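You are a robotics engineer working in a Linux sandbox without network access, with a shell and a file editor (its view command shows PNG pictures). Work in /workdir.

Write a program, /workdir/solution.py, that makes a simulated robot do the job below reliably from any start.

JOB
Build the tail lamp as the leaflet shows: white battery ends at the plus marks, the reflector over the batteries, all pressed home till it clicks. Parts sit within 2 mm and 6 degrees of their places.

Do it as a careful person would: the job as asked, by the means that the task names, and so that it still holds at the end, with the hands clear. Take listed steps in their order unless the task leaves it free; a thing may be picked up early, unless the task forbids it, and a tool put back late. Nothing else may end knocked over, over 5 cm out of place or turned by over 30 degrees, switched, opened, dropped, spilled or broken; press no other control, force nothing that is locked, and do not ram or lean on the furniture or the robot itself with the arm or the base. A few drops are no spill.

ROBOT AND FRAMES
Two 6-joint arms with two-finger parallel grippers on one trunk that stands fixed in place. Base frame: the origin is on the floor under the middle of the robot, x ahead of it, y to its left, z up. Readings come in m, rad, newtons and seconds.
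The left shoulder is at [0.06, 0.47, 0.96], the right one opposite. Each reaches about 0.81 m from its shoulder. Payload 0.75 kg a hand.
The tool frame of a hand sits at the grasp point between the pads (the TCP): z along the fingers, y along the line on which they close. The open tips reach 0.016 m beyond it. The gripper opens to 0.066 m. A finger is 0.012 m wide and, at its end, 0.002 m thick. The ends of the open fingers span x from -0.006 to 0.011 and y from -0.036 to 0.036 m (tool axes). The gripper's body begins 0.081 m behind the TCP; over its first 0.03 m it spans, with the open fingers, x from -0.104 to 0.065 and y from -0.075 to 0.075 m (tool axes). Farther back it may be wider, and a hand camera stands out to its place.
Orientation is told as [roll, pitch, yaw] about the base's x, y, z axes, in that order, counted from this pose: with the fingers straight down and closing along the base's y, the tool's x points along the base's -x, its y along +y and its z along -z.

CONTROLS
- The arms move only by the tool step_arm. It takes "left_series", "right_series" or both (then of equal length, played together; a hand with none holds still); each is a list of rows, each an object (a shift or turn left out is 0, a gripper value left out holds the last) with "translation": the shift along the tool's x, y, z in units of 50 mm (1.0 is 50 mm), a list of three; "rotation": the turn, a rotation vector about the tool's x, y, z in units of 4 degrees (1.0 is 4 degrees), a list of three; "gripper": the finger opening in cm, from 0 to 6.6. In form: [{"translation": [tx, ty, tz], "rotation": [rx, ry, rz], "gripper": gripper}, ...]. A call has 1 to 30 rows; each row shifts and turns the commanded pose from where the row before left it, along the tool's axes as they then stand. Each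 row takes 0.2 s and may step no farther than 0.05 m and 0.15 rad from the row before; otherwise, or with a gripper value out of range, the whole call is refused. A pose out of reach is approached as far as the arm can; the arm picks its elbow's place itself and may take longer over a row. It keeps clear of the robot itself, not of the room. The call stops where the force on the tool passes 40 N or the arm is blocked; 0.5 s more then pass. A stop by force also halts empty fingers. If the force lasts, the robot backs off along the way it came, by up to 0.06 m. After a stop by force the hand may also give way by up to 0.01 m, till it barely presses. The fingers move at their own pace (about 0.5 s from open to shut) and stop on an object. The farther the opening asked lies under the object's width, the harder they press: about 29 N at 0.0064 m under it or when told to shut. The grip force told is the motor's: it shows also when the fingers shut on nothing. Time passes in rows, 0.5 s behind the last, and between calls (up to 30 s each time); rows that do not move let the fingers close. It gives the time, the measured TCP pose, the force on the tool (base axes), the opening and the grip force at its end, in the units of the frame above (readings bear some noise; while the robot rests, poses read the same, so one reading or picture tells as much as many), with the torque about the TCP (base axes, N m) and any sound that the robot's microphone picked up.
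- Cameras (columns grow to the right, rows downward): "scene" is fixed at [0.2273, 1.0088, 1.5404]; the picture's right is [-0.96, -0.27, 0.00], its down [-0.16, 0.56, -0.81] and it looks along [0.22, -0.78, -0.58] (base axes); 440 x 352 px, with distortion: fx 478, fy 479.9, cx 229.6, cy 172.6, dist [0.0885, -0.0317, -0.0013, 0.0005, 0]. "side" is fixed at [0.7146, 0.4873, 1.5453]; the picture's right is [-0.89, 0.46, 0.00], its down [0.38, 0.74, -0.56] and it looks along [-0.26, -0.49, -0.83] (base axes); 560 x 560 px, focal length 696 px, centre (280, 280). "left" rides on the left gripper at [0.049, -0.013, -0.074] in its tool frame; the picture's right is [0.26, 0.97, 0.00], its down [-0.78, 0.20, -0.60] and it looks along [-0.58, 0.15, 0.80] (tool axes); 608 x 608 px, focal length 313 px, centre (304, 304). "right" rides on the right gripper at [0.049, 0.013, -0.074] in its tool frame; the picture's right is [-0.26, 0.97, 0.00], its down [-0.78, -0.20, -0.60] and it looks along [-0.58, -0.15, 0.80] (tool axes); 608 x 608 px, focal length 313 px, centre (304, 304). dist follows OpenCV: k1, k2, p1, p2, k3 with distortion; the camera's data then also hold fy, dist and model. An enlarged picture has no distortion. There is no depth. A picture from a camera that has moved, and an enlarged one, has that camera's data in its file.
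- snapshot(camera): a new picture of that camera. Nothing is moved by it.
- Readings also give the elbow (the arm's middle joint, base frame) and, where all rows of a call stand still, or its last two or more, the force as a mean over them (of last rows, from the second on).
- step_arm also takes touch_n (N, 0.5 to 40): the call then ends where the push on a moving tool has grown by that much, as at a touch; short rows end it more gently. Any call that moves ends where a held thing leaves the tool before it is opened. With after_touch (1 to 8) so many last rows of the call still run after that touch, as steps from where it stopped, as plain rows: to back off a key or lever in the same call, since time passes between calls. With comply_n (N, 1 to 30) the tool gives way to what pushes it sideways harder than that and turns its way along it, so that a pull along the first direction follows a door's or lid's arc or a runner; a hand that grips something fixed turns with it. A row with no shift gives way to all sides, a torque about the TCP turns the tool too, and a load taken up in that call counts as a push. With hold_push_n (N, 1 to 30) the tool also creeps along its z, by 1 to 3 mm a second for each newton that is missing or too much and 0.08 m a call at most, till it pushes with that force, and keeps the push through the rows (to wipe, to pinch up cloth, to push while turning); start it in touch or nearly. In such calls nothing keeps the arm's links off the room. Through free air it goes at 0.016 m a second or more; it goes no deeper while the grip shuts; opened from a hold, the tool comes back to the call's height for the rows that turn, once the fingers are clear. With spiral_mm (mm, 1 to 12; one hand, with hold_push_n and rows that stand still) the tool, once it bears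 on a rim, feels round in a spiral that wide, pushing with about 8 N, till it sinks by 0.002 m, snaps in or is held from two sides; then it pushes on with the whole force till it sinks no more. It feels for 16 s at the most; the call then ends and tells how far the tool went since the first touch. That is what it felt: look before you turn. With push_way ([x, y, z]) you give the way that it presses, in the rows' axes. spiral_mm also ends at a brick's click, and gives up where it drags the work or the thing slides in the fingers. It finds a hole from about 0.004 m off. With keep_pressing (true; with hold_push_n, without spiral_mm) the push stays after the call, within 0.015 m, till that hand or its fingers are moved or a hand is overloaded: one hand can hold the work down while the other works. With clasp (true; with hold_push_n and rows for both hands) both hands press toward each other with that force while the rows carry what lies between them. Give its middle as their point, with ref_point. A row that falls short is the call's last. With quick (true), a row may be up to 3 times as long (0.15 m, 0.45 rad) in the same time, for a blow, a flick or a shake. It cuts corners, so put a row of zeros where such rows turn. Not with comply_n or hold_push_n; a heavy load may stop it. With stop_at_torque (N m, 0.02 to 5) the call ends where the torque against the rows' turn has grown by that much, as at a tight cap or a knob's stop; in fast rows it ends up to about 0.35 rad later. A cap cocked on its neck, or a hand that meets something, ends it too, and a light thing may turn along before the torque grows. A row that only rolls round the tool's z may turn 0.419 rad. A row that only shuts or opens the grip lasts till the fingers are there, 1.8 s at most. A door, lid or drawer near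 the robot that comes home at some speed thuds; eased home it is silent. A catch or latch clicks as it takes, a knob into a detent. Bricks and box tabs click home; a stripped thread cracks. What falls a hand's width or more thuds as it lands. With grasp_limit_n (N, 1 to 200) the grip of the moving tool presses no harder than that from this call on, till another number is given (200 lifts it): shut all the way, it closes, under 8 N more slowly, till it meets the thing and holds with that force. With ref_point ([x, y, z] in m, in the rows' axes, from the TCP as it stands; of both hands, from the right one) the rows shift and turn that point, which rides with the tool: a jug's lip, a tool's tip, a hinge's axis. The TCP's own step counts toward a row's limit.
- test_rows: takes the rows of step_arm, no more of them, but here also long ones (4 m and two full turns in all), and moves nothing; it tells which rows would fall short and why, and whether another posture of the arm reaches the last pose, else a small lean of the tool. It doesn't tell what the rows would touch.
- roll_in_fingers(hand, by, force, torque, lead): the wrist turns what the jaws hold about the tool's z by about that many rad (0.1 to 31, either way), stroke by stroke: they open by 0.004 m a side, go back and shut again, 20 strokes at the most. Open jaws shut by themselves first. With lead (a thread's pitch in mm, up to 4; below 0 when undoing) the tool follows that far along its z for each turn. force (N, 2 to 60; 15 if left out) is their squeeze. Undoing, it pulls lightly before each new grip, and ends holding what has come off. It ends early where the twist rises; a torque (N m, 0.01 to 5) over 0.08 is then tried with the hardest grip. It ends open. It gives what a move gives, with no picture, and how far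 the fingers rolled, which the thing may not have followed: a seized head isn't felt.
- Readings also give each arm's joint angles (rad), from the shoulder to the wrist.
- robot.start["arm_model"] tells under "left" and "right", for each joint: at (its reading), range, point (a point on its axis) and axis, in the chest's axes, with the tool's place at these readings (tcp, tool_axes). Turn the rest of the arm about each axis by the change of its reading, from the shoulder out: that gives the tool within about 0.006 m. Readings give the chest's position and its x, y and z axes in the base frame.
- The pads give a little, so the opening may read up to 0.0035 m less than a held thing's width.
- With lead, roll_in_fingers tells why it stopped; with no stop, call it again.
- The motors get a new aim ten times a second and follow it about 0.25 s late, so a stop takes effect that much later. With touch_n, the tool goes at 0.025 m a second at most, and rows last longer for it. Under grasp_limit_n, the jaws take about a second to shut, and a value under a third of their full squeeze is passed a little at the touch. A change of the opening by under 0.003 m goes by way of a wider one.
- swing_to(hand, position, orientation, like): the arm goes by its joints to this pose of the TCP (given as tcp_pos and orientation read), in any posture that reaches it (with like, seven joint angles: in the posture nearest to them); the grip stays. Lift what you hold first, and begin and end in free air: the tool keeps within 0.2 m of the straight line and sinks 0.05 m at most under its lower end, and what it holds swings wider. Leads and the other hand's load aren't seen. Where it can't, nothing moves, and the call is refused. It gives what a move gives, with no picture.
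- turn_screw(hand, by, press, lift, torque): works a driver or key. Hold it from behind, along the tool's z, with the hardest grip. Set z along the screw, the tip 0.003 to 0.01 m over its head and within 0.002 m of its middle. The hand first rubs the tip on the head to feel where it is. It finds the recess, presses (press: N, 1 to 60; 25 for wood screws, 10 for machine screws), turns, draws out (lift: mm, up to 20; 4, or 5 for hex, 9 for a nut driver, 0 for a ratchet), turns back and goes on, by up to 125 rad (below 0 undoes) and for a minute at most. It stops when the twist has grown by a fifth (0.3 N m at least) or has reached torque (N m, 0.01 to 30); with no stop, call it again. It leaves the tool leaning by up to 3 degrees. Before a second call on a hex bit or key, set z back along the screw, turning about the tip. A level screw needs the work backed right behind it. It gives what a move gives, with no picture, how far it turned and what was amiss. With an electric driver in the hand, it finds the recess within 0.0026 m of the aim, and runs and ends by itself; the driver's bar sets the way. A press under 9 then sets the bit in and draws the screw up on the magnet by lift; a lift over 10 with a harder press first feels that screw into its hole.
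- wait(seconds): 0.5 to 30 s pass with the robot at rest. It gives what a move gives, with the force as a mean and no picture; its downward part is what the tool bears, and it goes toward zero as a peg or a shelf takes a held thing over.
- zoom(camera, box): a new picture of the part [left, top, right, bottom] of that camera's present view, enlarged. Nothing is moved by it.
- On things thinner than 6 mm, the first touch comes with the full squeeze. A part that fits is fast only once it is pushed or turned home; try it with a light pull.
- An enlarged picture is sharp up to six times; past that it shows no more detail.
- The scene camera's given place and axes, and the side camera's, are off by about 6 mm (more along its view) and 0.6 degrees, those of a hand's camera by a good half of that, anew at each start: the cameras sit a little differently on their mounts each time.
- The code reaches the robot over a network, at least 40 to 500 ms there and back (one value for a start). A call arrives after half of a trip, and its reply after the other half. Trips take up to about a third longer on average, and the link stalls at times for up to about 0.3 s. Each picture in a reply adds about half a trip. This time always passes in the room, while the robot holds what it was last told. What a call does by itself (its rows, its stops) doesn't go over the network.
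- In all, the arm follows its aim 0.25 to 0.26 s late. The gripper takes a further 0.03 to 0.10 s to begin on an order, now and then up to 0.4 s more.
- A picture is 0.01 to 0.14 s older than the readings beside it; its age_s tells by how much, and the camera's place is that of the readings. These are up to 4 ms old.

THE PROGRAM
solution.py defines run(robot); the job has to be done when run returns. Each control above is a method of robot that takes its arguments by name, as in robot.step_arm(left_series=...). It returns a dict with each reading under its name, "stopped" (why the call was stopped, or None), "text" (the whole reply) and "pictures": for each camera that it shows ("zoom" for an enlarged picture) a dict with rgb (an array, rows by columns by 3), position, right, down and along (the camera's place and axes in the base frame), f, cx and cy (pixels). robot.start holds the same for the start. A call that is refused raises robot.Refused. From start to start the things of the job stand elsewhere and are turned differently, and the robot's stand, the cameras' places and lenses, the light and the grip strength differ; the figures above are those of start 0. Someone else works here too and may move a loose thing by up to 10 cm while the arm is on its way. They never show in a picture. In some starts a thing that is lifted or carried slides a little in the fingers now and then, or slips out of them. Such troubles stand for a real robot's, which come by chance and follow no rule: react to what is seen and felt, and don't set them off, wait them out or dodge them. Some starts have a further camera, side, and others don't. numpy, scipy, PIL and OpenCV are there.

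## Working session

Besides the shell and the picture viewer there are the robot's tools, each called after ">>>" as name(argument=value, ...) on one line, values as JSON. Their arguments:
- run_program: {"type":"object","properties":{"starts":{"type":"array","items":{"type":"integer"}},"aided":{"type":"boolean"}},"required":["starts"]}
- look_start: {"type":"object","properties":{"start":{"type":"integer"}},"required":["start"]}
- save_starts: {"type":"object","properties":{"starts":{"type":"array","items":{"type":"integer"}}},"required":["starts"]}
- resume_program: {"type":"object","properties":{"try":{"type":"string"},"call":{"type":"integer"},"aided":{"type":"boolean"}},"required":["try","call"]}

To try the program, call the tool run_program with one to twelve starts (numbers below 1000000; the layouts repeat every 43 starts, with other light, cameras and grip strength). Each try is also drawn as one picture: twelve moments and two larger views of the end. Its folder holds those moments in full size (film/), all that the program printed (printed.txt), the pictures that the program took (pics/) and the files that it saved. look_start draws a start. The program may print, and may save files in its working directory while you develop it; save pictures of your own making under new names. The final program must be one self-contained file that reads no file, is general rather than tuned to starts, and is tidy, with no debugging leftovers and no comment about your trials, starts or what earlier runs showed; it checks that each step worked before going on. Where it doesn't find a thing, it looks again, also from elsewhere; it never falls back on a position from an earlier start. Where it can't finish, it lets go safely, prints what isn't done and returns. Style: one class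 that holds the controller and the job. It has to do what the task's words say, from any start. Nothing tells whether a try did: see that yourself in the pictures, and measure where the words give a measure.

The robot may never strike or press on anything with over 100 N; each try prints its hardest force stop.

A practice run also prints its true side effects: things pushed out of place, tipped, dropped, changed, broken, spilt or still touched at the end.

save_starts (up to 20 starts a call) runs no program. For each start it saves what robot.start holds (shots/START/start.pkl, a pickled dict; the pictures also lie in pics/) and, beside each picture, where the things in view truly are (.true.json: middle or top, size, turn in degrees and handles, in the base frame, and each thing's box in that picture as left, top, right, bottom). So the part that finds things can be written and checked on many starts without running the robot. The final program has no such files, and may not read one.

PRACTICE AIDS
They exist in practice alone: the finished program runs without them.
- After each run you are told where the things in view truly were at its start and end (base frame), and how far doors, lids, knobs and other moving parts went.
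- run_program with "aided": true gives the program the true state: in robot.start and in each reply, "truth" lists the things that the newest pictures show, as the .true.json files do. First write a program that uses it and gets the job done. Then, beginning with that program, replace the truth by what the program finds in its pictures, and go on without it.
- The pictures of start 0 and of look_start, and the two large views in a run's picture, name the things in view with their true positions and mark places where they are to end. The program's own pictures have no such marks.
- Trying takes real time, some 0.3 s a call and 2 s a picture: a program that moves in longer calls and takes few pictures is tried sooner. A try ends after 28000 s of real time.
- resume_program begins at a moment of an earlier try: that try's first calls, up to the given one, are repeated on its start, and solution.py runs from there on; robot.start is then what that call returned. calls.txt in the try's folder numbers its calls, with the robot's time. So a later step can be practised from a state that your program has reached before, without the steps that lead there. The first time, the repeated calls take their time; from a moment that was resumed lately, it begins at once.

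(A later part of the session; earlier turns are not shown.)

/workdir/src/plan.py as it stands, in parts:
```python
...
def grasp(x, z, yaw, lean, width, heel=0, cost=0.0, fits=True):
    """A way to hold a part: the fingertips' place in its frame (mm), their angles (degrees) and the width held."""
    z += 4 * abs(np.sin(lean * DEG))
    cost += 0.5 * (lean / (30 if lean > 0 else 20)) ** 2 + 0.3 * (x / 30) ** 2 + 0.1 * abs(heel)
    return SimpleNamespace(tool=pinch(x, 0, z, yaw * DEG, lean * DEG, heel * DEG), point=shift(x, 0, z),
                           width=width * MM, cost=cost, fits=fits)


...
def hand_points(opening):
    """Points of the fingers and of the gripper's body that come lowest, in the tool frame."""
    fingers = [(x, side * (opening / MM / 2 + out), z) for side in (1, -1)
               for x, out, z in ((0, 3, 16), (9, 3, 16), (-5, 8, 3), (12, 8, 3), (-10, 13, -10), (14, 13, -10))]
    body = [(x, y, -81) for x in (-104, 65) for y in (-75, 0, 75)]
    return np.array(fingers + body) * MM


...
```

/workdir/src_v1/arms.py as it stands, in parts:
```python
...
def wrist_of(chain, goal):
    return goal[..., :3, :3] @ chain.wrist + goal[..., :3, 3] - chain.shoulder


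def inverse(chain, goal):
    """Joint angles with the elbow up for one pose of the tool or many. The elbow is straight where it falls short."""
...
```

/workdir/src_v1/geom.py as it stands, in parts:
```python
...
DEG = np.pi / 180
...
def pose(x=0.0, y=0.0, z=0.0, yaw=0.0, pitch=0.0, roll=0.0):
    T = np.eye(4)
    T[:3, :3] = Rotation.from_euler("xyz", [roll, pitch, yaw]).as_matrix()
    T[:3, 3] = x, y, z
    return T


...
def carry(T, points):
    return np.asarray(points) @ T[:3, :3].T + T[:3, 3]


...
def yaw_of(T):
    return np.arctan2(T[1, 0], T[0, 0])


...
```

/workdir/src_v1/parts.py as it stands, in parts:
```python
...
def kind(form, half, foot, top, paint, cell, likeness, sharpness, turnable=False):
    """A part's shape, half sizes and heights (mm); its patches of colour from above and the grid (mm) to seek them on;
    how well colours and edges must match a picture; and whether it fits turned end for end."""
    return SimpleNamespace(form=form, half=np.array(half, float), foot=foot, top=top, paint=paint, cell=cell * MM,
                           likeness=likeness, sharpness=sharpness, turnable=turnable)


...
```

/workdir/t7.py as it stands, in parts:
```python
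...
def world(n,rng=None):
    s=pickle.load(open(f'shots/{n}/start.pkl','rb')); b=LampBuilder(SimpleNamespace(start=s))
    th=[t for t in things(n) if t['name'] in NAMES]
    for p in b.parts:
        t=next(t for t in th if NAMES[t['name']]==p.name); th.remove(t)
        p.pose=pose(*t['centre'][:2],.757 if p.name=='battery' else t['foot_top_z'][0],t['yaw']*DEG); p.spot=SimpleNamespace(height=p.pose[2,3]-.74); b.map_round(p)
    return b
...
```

```bash
cd /workdir; cat src/shapes.py src/fit.py src/parts.py; cat exp/log.py; cat build.py
```

```text
from geom import *

# ---------------------------------------------------------------- shapes (given in mm)

def outline(half_x, half_y, radius=0.0, x=0.0, y=0.0):
    """A rectangle with rounded corners, counter-clockwise."""
    points = []
    for k, (sx, sy) in enumerate([(1, 1), (-1, 1), (-1, -1), (1, -1)]):
        for a in (k + np.linspace(0, 1, 4 if radius else 1)) * np.pi / 2:
            points.append([x + sx * (half_x - radius) + radius * np.cos(a),
                           y + sy * (half_y - radius) + radius * np.sin(a)])
    return np.array(points)


def disc(radius, x=0.0, y=0.0, count=20):
    a = np.arange(count) * 2 * np.pi / count
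    radius = radius / np.cos(np.pi / count)
    return np.c_[x + radius * np.cos(a), y + radius * np.sin(a)]


def pieces(length, spacing):
    return max(1, int(round(length / spacing)))


def line(a, b, spacing=1.5):
    """Edge samples, as rows of point and direction."""
    a, b = np.asarray(a, float), np.asarray(b, float)
    n = pieces(np.linalg.norm(b - a), spacing)
    points = a + np.outer((np.arange(n) + 0.5) / n, b - a)
    return np.c_[points * MM, np.tile(unit(b - a), (n, 1))]


def loop(polygon, z, spacing=1.5):
    corners = np.c_[polygon, np.full(len(polygon), z)]
    return np.vstack([line(a, b, spacing) for a, b in zip(corners, np.roll(corners, -1, 0))])


def posts(polygon, z0, z1):
    return np.vstack([line([x, y, z0], [x, y, z1]) for x, y in polygon])


def prism(polygon, z0, z1):
    """A convex solid, as rows of outward normal and offset."""
    along = unit(np.roll(polygon, -1, 0) - polygon)
    normals = np.c_[along[:, 1], -along[:, 0], np.zeros(len(polygon))]
    sides = np.c_[normals, (normals[:, :2] * polygon).sum(1) * MM]
    return np.vstack([sides, [0, 0, 1, z1 * MM], [0, 0, -1, -z0 * MM]])


def hull(points):
    planes = ConvexHull(np.array(points) * MM).equations
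    return np.unique(np.round(planes * [1, 1, 1, -1], 6), axis=0)


def fence(outer, inner, z0, z1, x=0.0):
    """The four solids of a rectangular wall."""
    (ox, oy), (ix, iy) = outer, inner
    return ([prism(outline((ox - ix) / 2, iy, x=x + s * (ox + ix) / 2), z0, z1) for s in (1, -1)]
            + [prism(outline(ix, (oy - iy) / 2, x=x, y=s * (oy + iy) / 2), z0, z1) for s in (1, -1)])


def rod(a, b, radius):
    """A cylinder, whose outline depends on the point of view."""
    edge = line(a, b, 1.0)
    return np.c_[edge, np.full(len(edge), radius * MM)]


def shape(edges, solids, rods=()):
    return SimpleNamespace(edges=np.vstack(edges), solids=list(solids),
                           rods=np.vstack(rods) if len(rods) else np.zeros((0, 7)))


def moved(form, T):
    def lines(rows):
        return np.c_[carry(T, rows[:, :3]), rows[:, 3:6] @ T[:3, :3].T, rows[:, 6:]]

    def planes(rows):
        normals = rows[:, :3] @ T[:3, :3].T
        return np.c_[normals, rows[:, 3] + normals @ T[:3, 3]]

    return SimpleNamespace(edges=lines(form.edges), rods=lines(form.rods),
                           solids=[planes(s) for s in form.solids])


def joined(forms):
    return shape([f.edges for f in forms], [s for f in forms for s in f.solids],
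                 [f.rods for f in forms])


def hidden(points, eye, solids, margin=0.0):
    """Which points have a solid between them and the eye."""
    out = np.zeros(len(points), bool)
    rays = points - eye
    reach = 1 - 0.5 * MM / np.linalg.norm(rays, axis=1)
    for solid in solids:
        slope = rays @ solid[:, :3].T
        slope[np.abs(slope) < 1e-12] = 1e-12
        t = (solid[:, 3] + margin - solid[:, :3] @ eye) / slope
        enter = np.where(slope < 0, t, 0).max(1)
        leave = np.where(slope > 0, t, np.inf).min(1)
        out |= enter < np.minimum(leave, reach)
    return out
from shapes import *

# ---------------------------------------------------------------- fitting shapes to pictures

def view_of(picture):
    """A picture with its lens and its colour gradients."""
    rgb = picture["rgb"]
    soft = cv2.GaussianBlur(np.sqrt(rgb.astype(np.float32) / 255 + 0.02), (0, 0), 0.9)
    return SimpleNamespace(
        rgb=rgb, f=picture["f"], centre=np.array([picture["cx"], picture["cy"]]) - 0.5,
        size=np.array(rgb.shape[1::-1]),
        read=frame(np.c_[picture["right"], picture["down"], picture["along"]], picture["position"]),
        gx=cv2.Sobel(soft, cv2.CV_32F, 1, 0, scale=1 / 8), gy=cv2.Sobel(soft, cv2.CV_32F, 0, 1, scale=1 / 8))


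def project(view, points):
    return view.f * points[..., :2] / np.maximum(points[..., 2:], 1e-3) + view.centre


def lookup(image, pixels):
    pixels = np.ascontiguousarray(pixels, np.float32)
    return cv2.remap(image, pixels, None, cv2.INTER_LINEAR, borderMode=cv2.BORDER_REPLICATE)


def visible_edges(view, form, T, covers=()):
    """The edge samples of a shape at T (camera frame) that the view shows."""
    eye = inv(T)[:3, 3]
    rows = [form.edges]
    if len(form.rods):
        middle, axis, radius = form.rods[:, :3], form.rods[:, 3:6], form.rods[:, 6:]
        out = eye - middle
        out -= axis * (out * axis).sum(1, keepdims=True)
        sine = np.minimum(radius / np.linalg.norm(out, axis=1, keepdims=True), 1)
        for side in (1, -1):
            way = unit(out) * sine + side * np.cross(axis, unit(out)) * np.sqrt(1 - sine ** 2)
            rows.append(np.c_[middle + radius * way, axis])
    rows = np.vstack(rows)
    seen = carry(T, rows[:, :3])
    pixels = project(view, seen)
    keep = (seen[:, 2] > 0.02) & (pixels > 4).all(1) & (pixels < view.size - 5).all(1)
    keep &= np.abs((unit(rows[:, :3] - eye) * rows[:, 3:]).sum(1)) < 0.95
    keep[keep] = ~hidden(seen[keep], np.zeros(3), covers, 0.7 * MM)
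    keep[keep] = ~hidden(rows[keep, :3], eye, form.solids, -0.12 * MM)
    return rows[keep], keep


def edge_geometry(view, rows, T):
    """Each sample's pixel, its normal, and how a twist of the shape moves it along that."""
    seen = carry(T, rows[:, :3])
    pixels = project(view, seen)
    along = unit(project(view, seen + 1e-4 * rows[:, 3:] @ T[:3, :3].T) - pixels)
    normals = np.c_[along[:, 1], -along[:, 0]]
    pull = np.c_[normals, -(normals * seen[:, :2]).sum(1) / seen[:, 2]] * view.f / seen[:, 2:]
    pull = pull @ T[:3, :3]
    return pixels, normals, np.c_[pull, np.cross(rows[:, :3], pull)]


def edge_peaks(view, pixels, normals, reach, count=5):
    """Offsets and strengths of the picture's edges along each normal."""
    steps = np.arange(-reach - 1, reach + 2)
    across = pixels[:, None] + steps[:, None] * normals[:, None]
    along = np.c_[-normals[:, 1], normals[:, 0]][:, None]
    gx = sum(lookup(view.gx, across + s * along) for s in (-1.5, 0, 1.5)) / 3
    gy = sum(lookup(view.gy, across + s * along) for s in (-1.5, 0, 1.5)) / 3
    nx, ny = normals[:, None, None, 0], normals[:, None, None, 1]
    power = np.linalg.norm(gx * nx + gy * ny, axis=2)
    skew = np.linalg.norm(gy * nx - gx * ny, axis=2)
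    left, middle, right = power[:, :-2], power[:, 1:-1], power[:, 2:]
    clean = np.maximum(middle - 1.5 * skew[:, 1:-1], 0)
    strength = np.where((middle > left) & (middle >= right), clean ** 2 / (clean + 0.006) / (clean + 0.02), 0)
    offset = steps[1:-1] + 0.5 * (left - right) / np.minimum(left - 2 * middle + right, -1e-9)
    best = np.argsort(-strength, axis=1)[:, :count]
    return np.take_along_axis(offset, best, 1), np.take_along_axis(strength, best, 1)


def doubt(across, up, tilt, yaw):
    """Standard deviations of a pose in its own axes, from mm and degrees."""
    return np.array([across * MM, across * MM, up * MM, tilt * DEG, tilt * DEG, yaw * DEG])


def fit_shape(view, form, guess, spread, covers=(), reach=12, start=None):
    """Move a shape from its guessed pose (camera frame) onto the picture's edges."""
    T = (guess if start is None else start).copy()
    prior = np.diag(1 / spread ** 2)
    result = SimpleNamespace(T=T, score=0.0, count=0, weight=np.zeros((6, 6)))
    for stage, span in enumerate([reach, max(reach // 2, 4), 4]):
        rows, _ = visible_edges(view, form, T, covers)
        if len(rows) < 15:
            return result
        pixels, normals, moves = edge_geometry(view, rows, T)
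        offset, strength = edge_peaks(view, pixels, normals, span)
        away = twist(inv(guess) @ T)
        step = np.zeros(6)
        widths = np.geomspace(span / 3.5, max(span / 8, 0.6), 7)
        if stage == 0:
            grid = np.arange(-span, span + 1, 1.5)
            shifts = np.stack(np.meshgrid(grid, grid), -1).reshape(-1, 2)
            bins = np.arange(-2 * span, 2 * span + 1)
            table = (strength[:, :, None] * np.exp(-0.5 * ((offset[:, :, None] - bins) / 1.5) ** 2)).max(1)
            index = np.rint(shifts @ normals.T).astype(int) + 2 * span
            votes = table[np.arange(len(rows)), index].sum(1) * (1 - 0.1 * (shifts ** 2).sum(1) / span ** 2)
            wanted = normals @ shifts[votes.argmax()]
            step = np.linalg.solve(0.05 * moves.T @ moves + prior, 0.05 * moves.T @ wanted)
        for width in widths:
            miss = offset - (moves @ step)[:, None]
            weight = strength * np.exp(-0.5 * (miss / width) ** 2)
            weight /= weight.sum(1, keepdims=True) + 0.25
            trust = 0.15 / width ** 2
            normal = trust * (moves * weight.sum(1)[:, None]).T @ moves + prior
            step = np.linalg.solve(normal, trust * moves.T @ (weight * offset).sum(1) - prior @ away)
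        T = T @ untwist(step)
    miss = offset - (moves @ step)[:, None]
    return SimpleNamespace(T=T, score=(strength * np.exp(-0.5 * miss ** 2)).max(1).mean(), count=len(rows),
                           weight=normal - prior)


def merit(fit):
    return fit.score * np.sqrt(fit.count)


def best_fit(view, form, guess, spread, covers=(), tries=1):
    """The best of several fits that begin at different poses round the guess."""
    scale = view.f / max(guess[2, 3], 0.05)
    reach = int(np.clip(2 * spread[:3].max() * scale, 8, 40))
    scatter = np.random.default_rng(0).normal(size=(tries, 6)) * 0.6
    scatter[0] = 0
    fits = [fit_shape(view, form, guess, spread, covers, reach, guess @ untwist(s * spread)) for s in scatter]
    fits = sorted(fits, key=merit)[-2:]
    return max((fit_shape(view, form, guess, spread, covers, 8, f.T) for f in fits), key=merit)
from arms import *

# ---------------------------------------------------------------- the lamp's parts and the fingers

def base_shape():
    plate, wall, well = outline(58, 29, 4.8), outline(54, 25, 2), outline(51.5, 22.5)
    edges = [loop(plate, 0), loop(plate, 4.9), loop(wall, 4.9), loop(wall, 10.9), loop(well, 10.9), loop(well, 5)]
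    solids, rods = [prism(plate, 0, 4.9)] + fence((54, 25), (51.5, 22.5), 0, 10.9), []
    for y in (13, -13):
        rail = outline(16.9, 3, x=29.1, y=y)
        edges += [loop(rail, 11.9), loop(rail, 5), loop(disc(0.85, 16, y, 8), 16.9)]
        solids.append(prism(rail, 0, 11.9))
        rods.append(rod([16, y, 12], [16, y, 15], 1.6))
        blocks = [(outline(0.76, 5, x=x, y=y), 17.8) for x in (-49.85, 3.81)]
        for x in (-41, -5):
            blocks += [(outline(2.8, 0.97, x=x, y=y + side * 8.58), 13.8) for side in (1, -1)]
            edges.append(loop(outline(2.8, 7.6, x=x, y=y), 6.5))
        for block, top in blocks:
            edges += [loop(block, top), posts(block, 5, top)]
            solids.append(prism(block, 0, top))
        edges += [loop(outline(1.11, 0.62, x=-34.87, y=y - 0.67), 5),
                  loop(outline(2.1, 0.4, x=-12.05, y=y), 5), loop(outline(0.4, 2.1, x=-12.05, y=y), 5)]
        edges += [line([x + side * 2.75, y - 2.7, 5], [x + side * 0.69, y + 2.9, 5], 1)
                  for x in (-26.74, -21.15) for side in (1, -1)]
    return shape(edges, solids, rods)


def battery_shape():
    rings = [loop(disc(7, count=32), z) for z in (-25, 9, 23.7)] + [loop(disc(2.5, count=12), 25)]
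    upright = shape(rings, [prism(disc(6.95, count=16), -25, 23.7)], [rod([0, 0, -25], [0, 0, 23.7], 7)])
    return moved(upright, pose(pitch=90 * DEG))


def circuit_shape():
    plate, chip = outline(19, 19, 1.5), outline(3.5, 5, x=-12.5)
    edges = [loop(plate, 0, 1), loop(plate, 1.6, 1), loop(chip, 1.6, 1), loop(chip, 3.3, 1)]
    edges += [loop(disc(r, -13, y, count), 1.6) for y in (13, -13) for r, count in ((2, 12), (3.42, 16))]
    leds = (-11.5, 0, 11.5)
    edges += [loop(disc(2.5, 6, y, 12), 1.6) for y in leds]
    solids = [prism(plate, 0, 1.6), prism(chip, 0, 3.3)] + [prism(disc(2.3, 6, y, 8), 0, 9.5) for y in leds]
    return shape(edges, solids, [rod([6, y, 1.6], [6, y, 7.5], 2.5) for y in leds])


def mirror_shape():
    block = outline(11, 18.5)
    holes = [loop(disc(5.15, 0, y, 24), 10) for y in (-11.5, 0, 11.5)]
    return shape([loop(block, 0, 1), loop(block, 10, 1), posts(block, 0, 10)] + holes, [prism(block, 0, 10)])


def seal_shape():
    rings = [loop(ring, z) for ring in (outline(58, 29, 5), outline(54.27, 25.27, 1.8)) for z in (0, 2)]
    return shape(rings, fence((58, 29), (54.27, 25.27), 0, 2))


def lens_shape():
    body, rims = outline(58, 29, 4.8), (outline(28.6, 24.6, 3, x=-26), outline(26.5, 22.5, 2, x=-26))
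    edges = [loop(body, 0), loop(body, 24)] + [loop(rim, z) for rim in rims for z in (24, 26)]
    return shape(edges, [prism(body, 0, 24)] + fence((28.6, 24.6), (26.5, 22.5), 24, 26, -26))


def reflector_shape():
    plate = outline(26, 22, 2)
    return shape([loop(plate, 0, 1), loop(plate, 7, 1)], [prism(plate, 0, 7)])


def fingers_shape(opening):
    """The two fingers in the tool frame, for an opening in m."""
    edges, solids = [], []
    for side in (1, -1):
        def at(x, z, out=0.0):
            return [x, side * (opening / MM / 2 + 0.1075 * (15 - z) + 0.019 * x + out), z]

        front, back, apex = at(9.38, 16.27), at(-0.48, 15.89), at(3.03, -1.28)
        edges += [line(front, back, 0.5), line(front, at(16.05, -20), 1), line(back, at(-22.5, -45), 1),
                  line(apex, at(6.48, -20), 1), line(apex, at(-12.86, -45), 1),
                  line(at(9.07, 16.27, 2.23), at(15.45, -15, 12.1), 1)]
        blade = [(9.4, 16.3, 2.2), (-0.5, 15.9, 2.2), (18, -30, 16), (-26, -55, 18), (18, -55, 18)]
        heel = [(18, -30, 16), (26, -41, 17), (26, -49, 18), (19, -56, 18), (19, -81, 18), (-20, -81, 18), (-26, -55, 18)]
        solids += [hull([at(x, z, out) for x, z, thick in part for out in (0, thick)]) for part in (blade, heel)]
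    return shape(edges, solids)


def kind(form, half, foot, top, paint, cell, likeness, sharpness, turnable=False):
    """A part's shape, half sizes and heights (mm); its patches of colour from above and the grid (mm) to seek them on;
    how well colours and edges must match a picture; and whether it fits turned end for end."""
    return SimpleNamespace(form=form, half=np.array(half, float), foot=foot, top=top, paint=paint, cell=cell * MM,
                           likeness=likeness, sharpness=sharpness, turnable=turnable)


BLACK, SILVER, WHITE, GROUND = (-0.7, -0.08, -0.1), (0.4, -0.08, -0.11), (0.45, -0.2, -0.3), (0, 0, 0)
GREEN, DARK_RED, RED, PINK = (-0.25, -0.7, 0.05), (-0.8, 0.9, -0.05), (-0.1, 1.0, -0.35), (0, 0.3, -0.2)
KINDS = {
    "base": kind(base_shape(), (58, 29), 0, 18, [(outline(58, 29, 5), BLACK)], 4, 0.55, 0.3),
    "battery": kind(battery_shape(), (25, 7), -7, 7,
                    [(outline(17, 7, x=-8), GREEN), (outline(8, 7, x=17), WHITE)], 2, 0.68, 0.28),
    "circuit board": kind(circuit_shape(), (19, 19), 0, 10,
                          [(outline(19, 19), GREEN)] + [(disc(3, 6, y), PINK) for y in (-11.5, 0, 11.5)]
                          + [(disc(3.4, -13, y), GROUND) for y in (-13, 13)], 2, 0.5, 0.33),
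    "mirror block": kind(mirror_shape(), (11, 18.5), 0, 10,
                         [(outline(11, 18.5), SILVER)] + [(disc(4.6, 0, y), BLACK) for y in (-11.5, 0, 11.5)],
                         2, 0.5, 0.4, True),
    "seal": kind(seal_shape(), (58, 29), 0, 2,
                 [(outline(58, 29, 5), WHITE), (outline(54.3, 25.3, 2), GROUND)], 2, 0.42, 0.4, True),
    "lens": kind(lens_shape(), (58, 29), 0, 26, [(outline(58, 29, 5), DARK_RED)], 4, 0.6, 0.35),
    "reflector": kind(reflector_shape(), (26, 22), 0, 7, [(outline(26, 22), RED)], 3, 0.65, 0.36, True),
}
# Parts that come on a board: their height over the table, the board's middle in their frame, and its half sizes (mm).
BOARDS = {"battery": (17, (0, 22.5), (36, 44)), "circuit board": (18, (33, 48), (62, 78)),
          "seal": (18, (0, -36), (62, 78)), "reflector": (18, (-30, 48), (62, 78))}


def corners(part_kind, margin=0.0):
    return np.array([[x, y, z] for x, y in outline(*part_kind.half + margin) for z in (part_kind.foot, part_kind.top)]) * MM


def with_part(lamp_kind, name, seat):
    """The lamp's kind once another part sits in it."""
    part_kind, form = KINDS[name], moved(KINDS[name].form, seat)
    if name == "battery":
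        form = shape([np.zeros((0, 6))], form.solids)
    paint = [(carry(seat, np.c_[polygon, np.zeros(len(polygon))] * MM)[:, :2] / MM, tint)
             for polygon, tint in part_kind.paint if name != "seal"]
    return SimpleNamespace(**{**vars(lamp_kind), "form": joined([lamp_kind.form, form]), "paint": lamp_kind.paint + paint,
                              "top": max(lamp_kind.top, seat[2, 3] / MM + part_kind.top), "likeness": 0.4})
import pickle,time,traceback
np.set_printoptions(precision=1,suppress=True,linewidth=200)
SC=np.array([MM]*3+[DEG]*3)
NAMES={'lamp base':'base','red lens':'lens','white seal':'seal','circuit board':'circuit board','red reflector':'reflector','mirror block':'mirror block','green battery':'battery'}
D=SimpleNamespace(n=0,fits=[],clock=0,truth={},pic=0,save=True,limit=750)
def draw(view,items,gam=0.65):
    im=np.ascontiguousarray((255*(view.rgb[...,::-1]/255.)**gam).astype('uint8'))
    cols=[(0,255,0),(255,0,255),(255,255,0),(0,255,255),(255,0,0)]
    for k,it in enumerate(items):
        rows,_=visible_edges(view,it[0],it[1],it[2])
        for u in project(view,carry(it[1],rows[:,:3])):
            cv2.circle(im,(int(u[0]*16),int(u[1]*16)),9,cols[k%5],-1,cv2.LINE_AA,4)
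    return im
class Counted:
    def __init__(s,robot): s.r=robot; s.start=robot.start; s.Refused=robot.Refused
    def __getattr__(s,k):
        f=getattr(s.r,k)
        def g(**a):
            D.n+=1
            if D.n>D.limit: raise SystemError('call limit')
            r=f(**a); D.clock=r.get('clock',D.clock); D.reply=r
            if r.get('truth'): D.truth=r['truth']
            if r.get('heard') or r.get('stopped'): print('      [call',D.n,'heard',r.get('heard'),'stopped',r.get('stopped'),']')
            return r
        return g
_best_fit=best_fit
def best_fit(view,form,guess,spread,covers=(),tries=1):
    f=_best_fit(view,form,guess,spread,covers,tries); D.fits.append((view,form,f,covers,guess)); return f
def P(T): return 'None' if T is None else '(%.0f %.0f %.1f %.0f°)'%(*(T[:3,3]*1000),yaw_of(T)/DEG)
def fits_text(tag,save=True):
    out=' '.join('%.2f/%d%s'%(f.score,f.count,twist(inv(g)@f.T)/SC) for v,form,f,c,g in D.fits)
    if D.fits and save and D.save:
        v=D.fits[-1][0]; best={}
        for vv,form,f,c,g in D.fits:
            if vv is v and (id(form) not in best or merit(f)>merit(best[id(form)][0])): best[id(form)]=(f,form,c)
        cv2.imwrite(f'd{D.n:04d}_{tag}.jpg'.replace(' ','_'),draw(v,[(form,f.T,c) for f,form,c in best.values()]),[1,80])
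    D.fits.clear(); return out
def hook(name,before=None,after=None):
    old=getattr(LampBuilder,name)
    def new(self,*a,**k):
        if before: before(self,*a,**k)
        r='raised'
        try:
            r=old(self,*a,**k); return r
        finally:
            if after: after(self,r,*a,**k)
    setattr(LampBuilder,name,new)
def say(*a): print(f'{D.n:4d}',*a)
def gtext(g): return 'x%.0f yaw%.0f lean%.0f heel%.0f w%.0f'%(g.point[0,3]/MM,yaw_of(g.tool)/DEG,np.degrees(np.arcsin(-g.tool[2,0])),np.degrees(np.arcsin(g.tool[2,1])),g.width/MM)
hook('find_fingertips',after=lambda b,r,arm,v:say(' eye',arm.name,fits_text('eye',False)))
hook('candidates',after=lambda b,r,arm,v,part,lenient:(lambda t:D.fits.clear() or (t and say('  cand',part.name,t,'|',' '.join('%s%.2f'%(P(c.pose),c.worth) for c in r))))(' '.join('%.2f/%d'%(x[2].score,x[2].count) for x in D.fits)))
hook('survey',before=lambda b:setattr(D,'missing',[p for p in b.parts if p.pose is None]),after=lambda b,r:D.missing and say('SURVEY',' '.join(p.name+P(p.pose) for p in D.missing),'table %.1f'%(b.table/MM),'clock',D.clock))
hook('next_move',after=lambda b,r:r!='raised' and r and say('MOVE',r[0].name,r[1].name,gtext(r[2]),'from',P(r[3]),'to',P(r[4]),'clock',D.clock))
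hook('sight',after=lambda b,r,arm,part,far:say('  sight',part.name,'far' if far else 'near',r,fits_text('sight_'+part.name),P(part.pose)))
def _mh(b,r,arm,view=None):
    if view is None: say('  held',fits_text('held'),'width %.1f'%(arm.width/MM))
hook('measure_held',after=_mh)
def _cmp(b,r,arm,far=False):
    rel=twist(inv(b.lamp.pose@b.steps[0].seat)@b.tool(arm)@arm.held.grip)/SC if arm.held and b.lamp.pose is not None else None
    say('  cmp',fits_text('cmp'),'REL',rel)
hook('compare',after=_cmp)
def _home(b,r,arm,goal,point,tol,tries=10):
    if D.n>D.n0: say('   home',r,D.n-D.n0,b.miss_of(arm,goal,point)[0]/SC,'q3 %.2f'%arm.q[2])
hook('home_in',before=lambda b,*a:setattr(D,'n0',D.n),after=_home)
hook('grip',after=lambda b,r,arm,o:say('   grip %.1f -> %.1f'%(o/MM,arm.width/MM)))
def _bd(b,r,arm,force,point):
    say('   bear',force,'z %.1f'%((b.tool(arm)@point)[2,3]/MM),np.array(D.reply[arm.name+'_force']))
hook('bear_down',after=_bd)
hook('lower_into_seat',after=lambda b,r,*a:say('  lowered',r))
hook('put_down',before=lambda b,arm,place:say(' put_down',P(place)))
hook('seat_seen',after=lambda b,r,arm,part,step:say('  seat_seen',fits_text('seating'),'OFF',r if isinstance(r,str) else twist(inv(step.seat)@r)/SC))
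hook('fit_in',after=lambda b,r,*a:say(' FIT_IN',r,'clicks',b.clicks,'clock',D.clock))
hook('draw_nearer',before=lambda b,arm,part,pull,end:say('PULL',part.name,arm.name,gtext(pull),P(part.pose),P(end)))
def _rel(b,arm):
    return twist(inv(b.lamp.pose@b.steps[0].seat)@b.tool(arm)@arm.held.grip)/SC if arm.held and b.lamp.pose is not None and b.steps else None
def _fo(b,r,arm,path,opening=None,speed=25*MM,touching=False):
    if arm.held and b.steps and b.steps[0].dip and speed<=5*MM and b.lamp.pose is not None and _rel(b,arm)[2]<12: say('      rel',_rel(b,arm),np.array(D.reply[arm.name+'_force']))
hook('follow',after=_fo)
def run(robot):
    b=LampBuilder(Counted(robot))
    try: b.build()
    except Exception: print(traceback.format_exc())
    say('END clock',D.clock)
import re,sys
def strip(p):
    s=open(p).read()
    return re.sub(r'^from (geom|shapes|fit|arms|parts|find|calib|plan|job) import \*\n+','',s,flags=re.M).strip('\n')
open('solution.py','w').write('\n\n\n'.join(strip(p if '/' in p else f'src/{p}.py') for p in sys.argv[1:])+'\n')
```

```bash
cd /workdir; cat t11.py; cat t8.py; cat lay.py; cat sv.py; python3 t7.py 0 1
```

```text
from t7 import *
b=world(0); b.lamp.pose=pose(.37,.10,.74,np.pi); del b.steps[:5], b.parts[1:6]; p=b.parts[1]
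places,costs,own=b.handling(p); n=len(GRASPS['lens']); print(len(places),np.isfinite(costs[:n]).any(0).sum(),np.isfinite(costs[n:]).any(0).sum(),(np.isfinite(costs[:n]).any(0)&np.isfinite(costs[n:]).any(0)).sum(),costs[:,0].min())
both=np.isfinite(costs[:n]).any(0)&np.isfinite(costs[n:]).any(0)
print([(round(q[0,3],2),round(q[1,3],2),round(yaw_of(q)/DEG)) for q in places[both]][:60])
b=world(1); b.lamp.pose=pose(.37,.05,.74,1); del b.steps[:3], b.parts[1:4]; p=b.parts[1]
pulls = [grasp(0, p.kind.top, yaw, lean, 0) for yaw in range(0, 360, 30) for lean in (0, 16, 28, 38, 46)]
c=holding_costs(b.arms,pulls,p.pose[None]); print(np.sort(c.ravel())[:5], b.best_pull(p))
from t7 import *
for n in range(20):
    try: b=world(n)
    except StopIteration: print(n,'incomplete'); continue
    out=[]
    for p in b.parts:
        d=min(np.linalg.norm(p.pose[:2,3]-a.chain.shoulder[:2]) for a in b.arms)
        own=np.array([p.pose,p.pose@pose(yaw=np.pi)] if p.kind.turnable else [p.pose])
        c=holding_costs(b.arms,GRASPS[p.name],own).min()
        out.append(f"{p.name[:4]} {d:.3f} {c:4.1f}")
    print(f'{n:2d}',' | '.join(out))
print(b.arms[0].chain.lengths,b.arms[0].chain.wrist,b.arms[0].chain.shoulder)
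from dev import *
import json
def things(n):
    th={}
    for c in('side','scene','left','right'):
        for t in json.load(open(f'shots/{n}/pics/000_{c}.true.json'))['things']: th[(t['name'],tuple(t['centre']))]=t
    return list(th.values())
if __name__=='__main__':
  ims=[]
  for n in range(20):
    im=np.full((400,400,3),255,np.uint8); P=lambda p:(int(200-p[1]*400),int(380-p[0]*400))
    for y in(.47,-.47):
        cv2.circle(im,P((.06,y)),int(.59*400),(200,200,200),1)
    for t in things(n):
        col={'lamp base':(0,0,0),'red lens':(0,0,200),'white seal':(200,200,0),'circuit board':(0,150,0),'red reflector':(0,0,255),'mirror block':(255,0,255),'green battery':(0,200,0),'ribbed board':(50,120,170)}.get(t['name'],(150,150,150))
        c=carry(truthT(t),np.c_[outline(t['size'][0]/2,t['size'][1]/2),np.zeros(4)])
        cv2.polylines(im,[np.array([P(p) for p in c])],True,col,1,cv2.LINE_AA)
        if t['name']=='mirror block': print(n,t['centre'],t['yaw'],end=' | ')
    cv2.putText(im,str(n),(5,20),0,.7,(0,0,0),2); ims.append(im[40:360,40:360].copy()); cv2.putText(ims[-1],str(n),(5,20),0,.7,(0,0,0),2)
  mont(ims,'v/a.png',5,320)
from dev import *
from calib import *
import glob,json
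NAMES={'lamp base':'base','red lens':'lens','white seal':'seal','circuit board':'circuit board','red reflector':'reflector','mirror block':'mirror block','green battery':'battery'}
def load(n):
    out,t0=pickle.load(open(f'runs/017_start{n}/survey.pkl','rb')); th={}
    for t in t0+[t for o in out for t in o['truth']]:
        if t['name'] in NAMES: th[t['name'],tuple(t['centre'])]=t
    return out,[(NAMES[t['name']],pose(*t['centre'][:2],.757 if t['name']=='green battery' else t['foot_top_z'][0],t['yaw']*DEG)) for t in th.values()]
if __name__=='__main__':
    mont([o['pic']['rgb'][...,::-1] for n in(2,3,6,8) for o in load(n)[0]],'v/a.png',6,330)
    for n in range(10):
        out=load(n)[0]; print(n,[twist(inv(load(0)[0][k]['eye'])@out[k]['eye'])/np.array([MM]*3+[DEG]*3) for k in(0,3)])
0 4.3s base:l32(1.13,1.86)>[0.37,0.10,180] batt:l-0(1.04,1.32) batt:l24(1.01,1.73) circ:l-0(1.93,1.57) mirr:r24(1.34,0.96) seal:l-0(1.53,1.47) PULL lens:r28(1.00)[-51.96 -30.  ] lens:r8(0.95,1.58)>[0.39,-0.12,120] lens:l32(1.06,1.84) refl:l-0(1.86,1.36)
1 11.6s base:l24(1.03,1.11)>[0.31,0.04,0] batt:l8(1.07,1.60) batt:r-0(1.40,1.08) circ:l-0(1.53,1.30) NO WAY
```

```bash
cd /workdir; cat > t12.py <<'E'
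from t7 import *
b=world(1); p=b.parts[4]; print(p.name,p.pose[:3,3],yaw_of(p.pose)/DEG)
print(b.arms[0].chain.limits, b.arms[0].chain.lengths, b.arms[0].chain.wrist, b.arms[0].chain.shoulder)
for arm in b.arms:
    d=p.pose[:2,3]-arm.chain.shoulder[:2]; print(arm.name,np.linalg.norm(d),np.degrees(np.arctan2(d[1],d[0])))
    for lean in (28,38,46,55,62,70):
        for sgn,off in ((1,180),(-1,0)):
            yaw=np.degrees(np.arctan2(d[1],d[0]))+off-yaw_of(p.pose)/DEG
            g=grasp(0,p.kind.top,yaw,sgn*lean,0); T=p.pose@g.tool
            w=np.linalg.norm(wrist_of(arm.chain,T)); q=inverse(arm.chain,T)
            hp=carry(T,hand_points(0))[:,2].min()-.74; cam=carry(T,[.049,0,-.074])[2]-.74
            print(sgn*lean,'w %.3f'%w,np.round(q,2),'low %.3f cam %.3f'%(hp,cam), 'body',np.round(carry(T,hand_points(0))[-6:,2].min()-.74,3))
E
python3 t12.py; python3 t8.py; python3 lay.py >/dev/null
```

```text
mirror block [0.6  0.02 0.74] -86.0
[[-3.05  3.05]
 [-1.82  1.22]
 [ 0.03  3.11]
 [-3.05  3.05]
 [-1.83  2.2 ]
 [-3.05  3.05]] [0.31 0.3 ] [-0.   0.  -0.2] [0.06 0.47 0.96]
left 0.7035839964069677 -39.3593090768691
28 w 0.607 [ 0.69  1.4   0.2   0.    1.06 -0.  ] low 0.010 cam 0.070 body 0.069
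-28 w 0.599 [ 0.69  1.25  0.51 -0.    0.89  3.14] low 0.010 cam 0.112 body 0.047
38 w 0.575 [ 0.69  1.12  0.83  0.    0.53 -0.  ] low 0.010 cam 0.056 body 0.052
-38 w 0.569 [ 0.69  1.1   0.9  -0.    0.48  3.14] low 0.010 cam 0.111 body 0.022
46 w 0.554 [ 0.69  1.06  1.03  0.    0.25 -0.  ] low 0.010 cam 0.043 body 0.037
-46 w 0.549 [ 0.69  1.05  1.07 -0.    0.21  3.14] low 0.002 cam 0.107 body 0.002
55 w 0.535 [ 0.69  1.04  1.17 -3.14  0.03  3.14] low 0.010 cam 0.028 body 0.019
-55 w 0.531 [ 0.69  1.04  1.2  -3.14  0.06 -0.  ] low -0.020 cam 0.101 body -0.02
62 w 0.525 [ 0.69  1.05  1.24 -3.14  0.23  3.14] low 0.006 cam 0.016 body 0.006
-62 w 0.522 [ 0.69  1.06  1.26 -3.14  0.26 -0.  ] low -0.037 cam 0.095 body -0.037
70 w 0.519 [ 0.69  1.09  1.28 -3.14  0.45  3.14] low -0.010 cam 0.003 body -0.01
-70 w 0.518 [ 0.69  1.1   1.29 -3.14  0.47 -0.  ] low -0.055 cam 0.086 body -0.055
right 0.7346934326642645 42.23067258934478
28 w 0.638 [ 0.74  1.4   0.2  -0.    1.06 -0.  ] low 0.010 cam 0.070 body 0.069
-28 w 0.630 [ 0.74  1.41  0.2  -0.    1.05  3.14] low 0.010 cam 0.112 body 0.047
38 w 0.607 [ 0.74  1.43  0.2   0.    0.85 -0.  ] low 0.010 cam 0.056 body 0.052
-38 w 0.600 [ 0.74  1.3   0.48 -0.    0.69  3.14] low 0.010 cam 0.111 body 0.022
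46 w 0.585 [ 0.74  1.21  0.72  0.    0.41 -0.  ] low 0.010 cam 0.043 body 0.037
-46 w 0.579 [ 0.74  1.19  0.79 -0.    0.36  3.14] low 0.002 cam 0.107 body 0.002
55 w 0.566 [ 0.74  1.16  0.92  0.    0.1  -0.  ] low 0.010 cam 0.028 body 0.019
-55 w 0.562 [0.74 1.15 0.96 0.   0.07 3.14] low -0.020 cam 0.101 body -0.02
62 w 0.556 [ 0.74  1.15  1.02 -3.14  0.11  3.14] low 0.006 cam 0.016 body 0.006
-62 w 0.553 [ 0.74  1.16  1.04 -3.14  0.14 -0.  ] low -0.037 cam 0.095 body -0.037
70 w 0.549 [ 0.74  1.18  1.07 -3.14  0.33  3.14] low -0.010 cam 0.003 body -0.01
-70 w 0.548 [ 0.74  1.19  1.08 -3.14  0.35 -0.  ] low -0.055 cam 0.086 body -0.055
 0 base 0.641  0.6 | batt 0.554  0.0 | batt 0.577  0.0 | circ 0.387  0.0 | mirr 0.478  0.0 | seal 0.476  0.0 | lens 0.652  inf | refl 0.402  0.0
 1 base 0.604  0.2 | batt 0.472  0.0 | batt 0.495  0.0 | circ 0.471  0.0 | mirr 0.704  inf | seal 0.543  0.0 | lens 0.537  0.0 | refl 0.529  0.0
 2 base 0.506  0.0 | batt 0.534  0.0 | batt 0.562  0.0 | circ 0.437  0.0 | mirr 0.432  0.0 | seal 0.526  0.0 | lens 0.609  0.1 | refl 0.476  0.0
 3 base 0.653  0.3 | batt 0.380  0.0 | batt 0.415  0.0 | circ 0.436  0.0 | mirr 0.337  0.0 | seal 0.525  0.0 | lens 0.499  0.0 | refl 0.478  0.0
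 4 base 0.566  0.0 | batt 0.429  0.0 | batt 0.471  0.0 | circ 0.423  0.0 | mirr 0.517  0.0 | seal 0.506  0.0 | lens 0.604  0.2 | refl 0.472  0.0
 5 base 0.648  1.1 | batt 0.501  0.0 | batt 0.525  0.0 | circ 0.388  0.0 | mirr 0.556  0.0 | seal 0.476  0.0 | lens 0.638  inf | refl 0.430  0.0
 6 base 0.702  0.6 | batt 0.494  0.0 | batt 0.511  0.0 | circ 0.482  0.0 | mirr 0.439  0.0 | seal 0.556  0.0 | lens 0.595  0.1 | refl 0.539  0.0
 7 base 0.617  0.8 | batt 0.436  0.0 | batt 0.444  0.0 | circ 0.431  0.0 | mirr 0.523  0.0 | seal 0.522  0.0 | lens 0.550  0.0 | refl 0.464  0.0
 8 base 0.621  0.9 | batt 0.514  0.0 | batt 0.540  0.0 | circ 0.433  0.0 | mirr 0.421  0.0 | seal 0.478  0.0 | lens 0.634  0.1 | refl 0.498  0.0
 9 base 0.622  0.2 | batt 0.512  0.0 | batt 0.521  0.0 | circ 0.462  0.0 | mirr 0.418  0.0 | seal 0.553  0.0 | lens 0.623  0.1 | refl 0.494  0.0
10 base 0.582  0.0 | batt 0.505  0.0 | batt 0.535  0.0 | circ 0.388  0.0 | mirr 0.465  0.0 | seal 0.476  0.0 | lens 0.621  0.3 | refl 0.431  0.0
11 base 0.600  0.1 | batt 0.417  0.0 | batt 0.448  0.0 | circ 0.400  0.0 | mirr 0.545  0.0 | seal 0.469  0.0 | lens 0.507  0.0 | refl 0.460  0.0
12 base 0.652  1.0 | batt 0.500  0.0 | batt 0.527  0.0 | circ 0.435  0.0 | mirr 0.464  0.0 | seal 0.511  0.0 | lens 0.621  inf | refl 0.490  0.0
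13 base 0.647  0.2 | batt 0.522  0.0 | batt 0.549  0.0 | circ 0.334  0.0 | mirr 0.523  0.0 | seal 0.423  0.0 | lens 0.579  0.0 | refl 0.350  0.0
14 base 0.567  0.0 | batt 0.437  0.0 | batt 0.465  0.0 | circ 0.362  0.0 | mirr 0.588  0.0 | seal 0.443  0.0 | lens 0.519  0.0 | refl 0.412  0.0
15 base 0.517  0.0 | batt 0.413  0.0 | batt 0.427  0.0 | circ 0.408  0.0 | mirr 0.353  0.0 | seal 0.491  0.0 | lens 0.579  0.0 | refl 0.458  0.0
16 base 0.485  0.0 | batt 0.473  0.0 | batt 0.507  0.0 | circ 0.307  0.0 | mirr 0.483  0.0 | seal 0.370  0.0 | lens 0.631  0.2 | refl 0.368  0.0
17 base 0.593  0.5 | batt 0.443  0.0 | batt 0.480  0.0 | circ 0.332  0.0 | mirr 0.491  0.0 | seal 0.416  0.0 | lens 0.561  0.0 | refl 0.380  0.0
18 base 0.623  0.1 | batt 0.392  0.0 | batt 0.414  0.0 | circ 0.466  0.0 | mirr 0.318  0.0 | seal 0.545  0.0 | lens 0.515  0.0 | refl 0.520  0.0
19 base 0.626  0.4 | batt 0.501  0.0 | batt 0.518  0.0 | circ 0.438  0.0 | mirr 0.613  0.2 | seal 0.515  0.0 | lens 0.543  0.0 | refl 0.494  0.0
[0.31 0.3 ] [-0.   0.  -0.2] [0.06 0.47 0.96]
```

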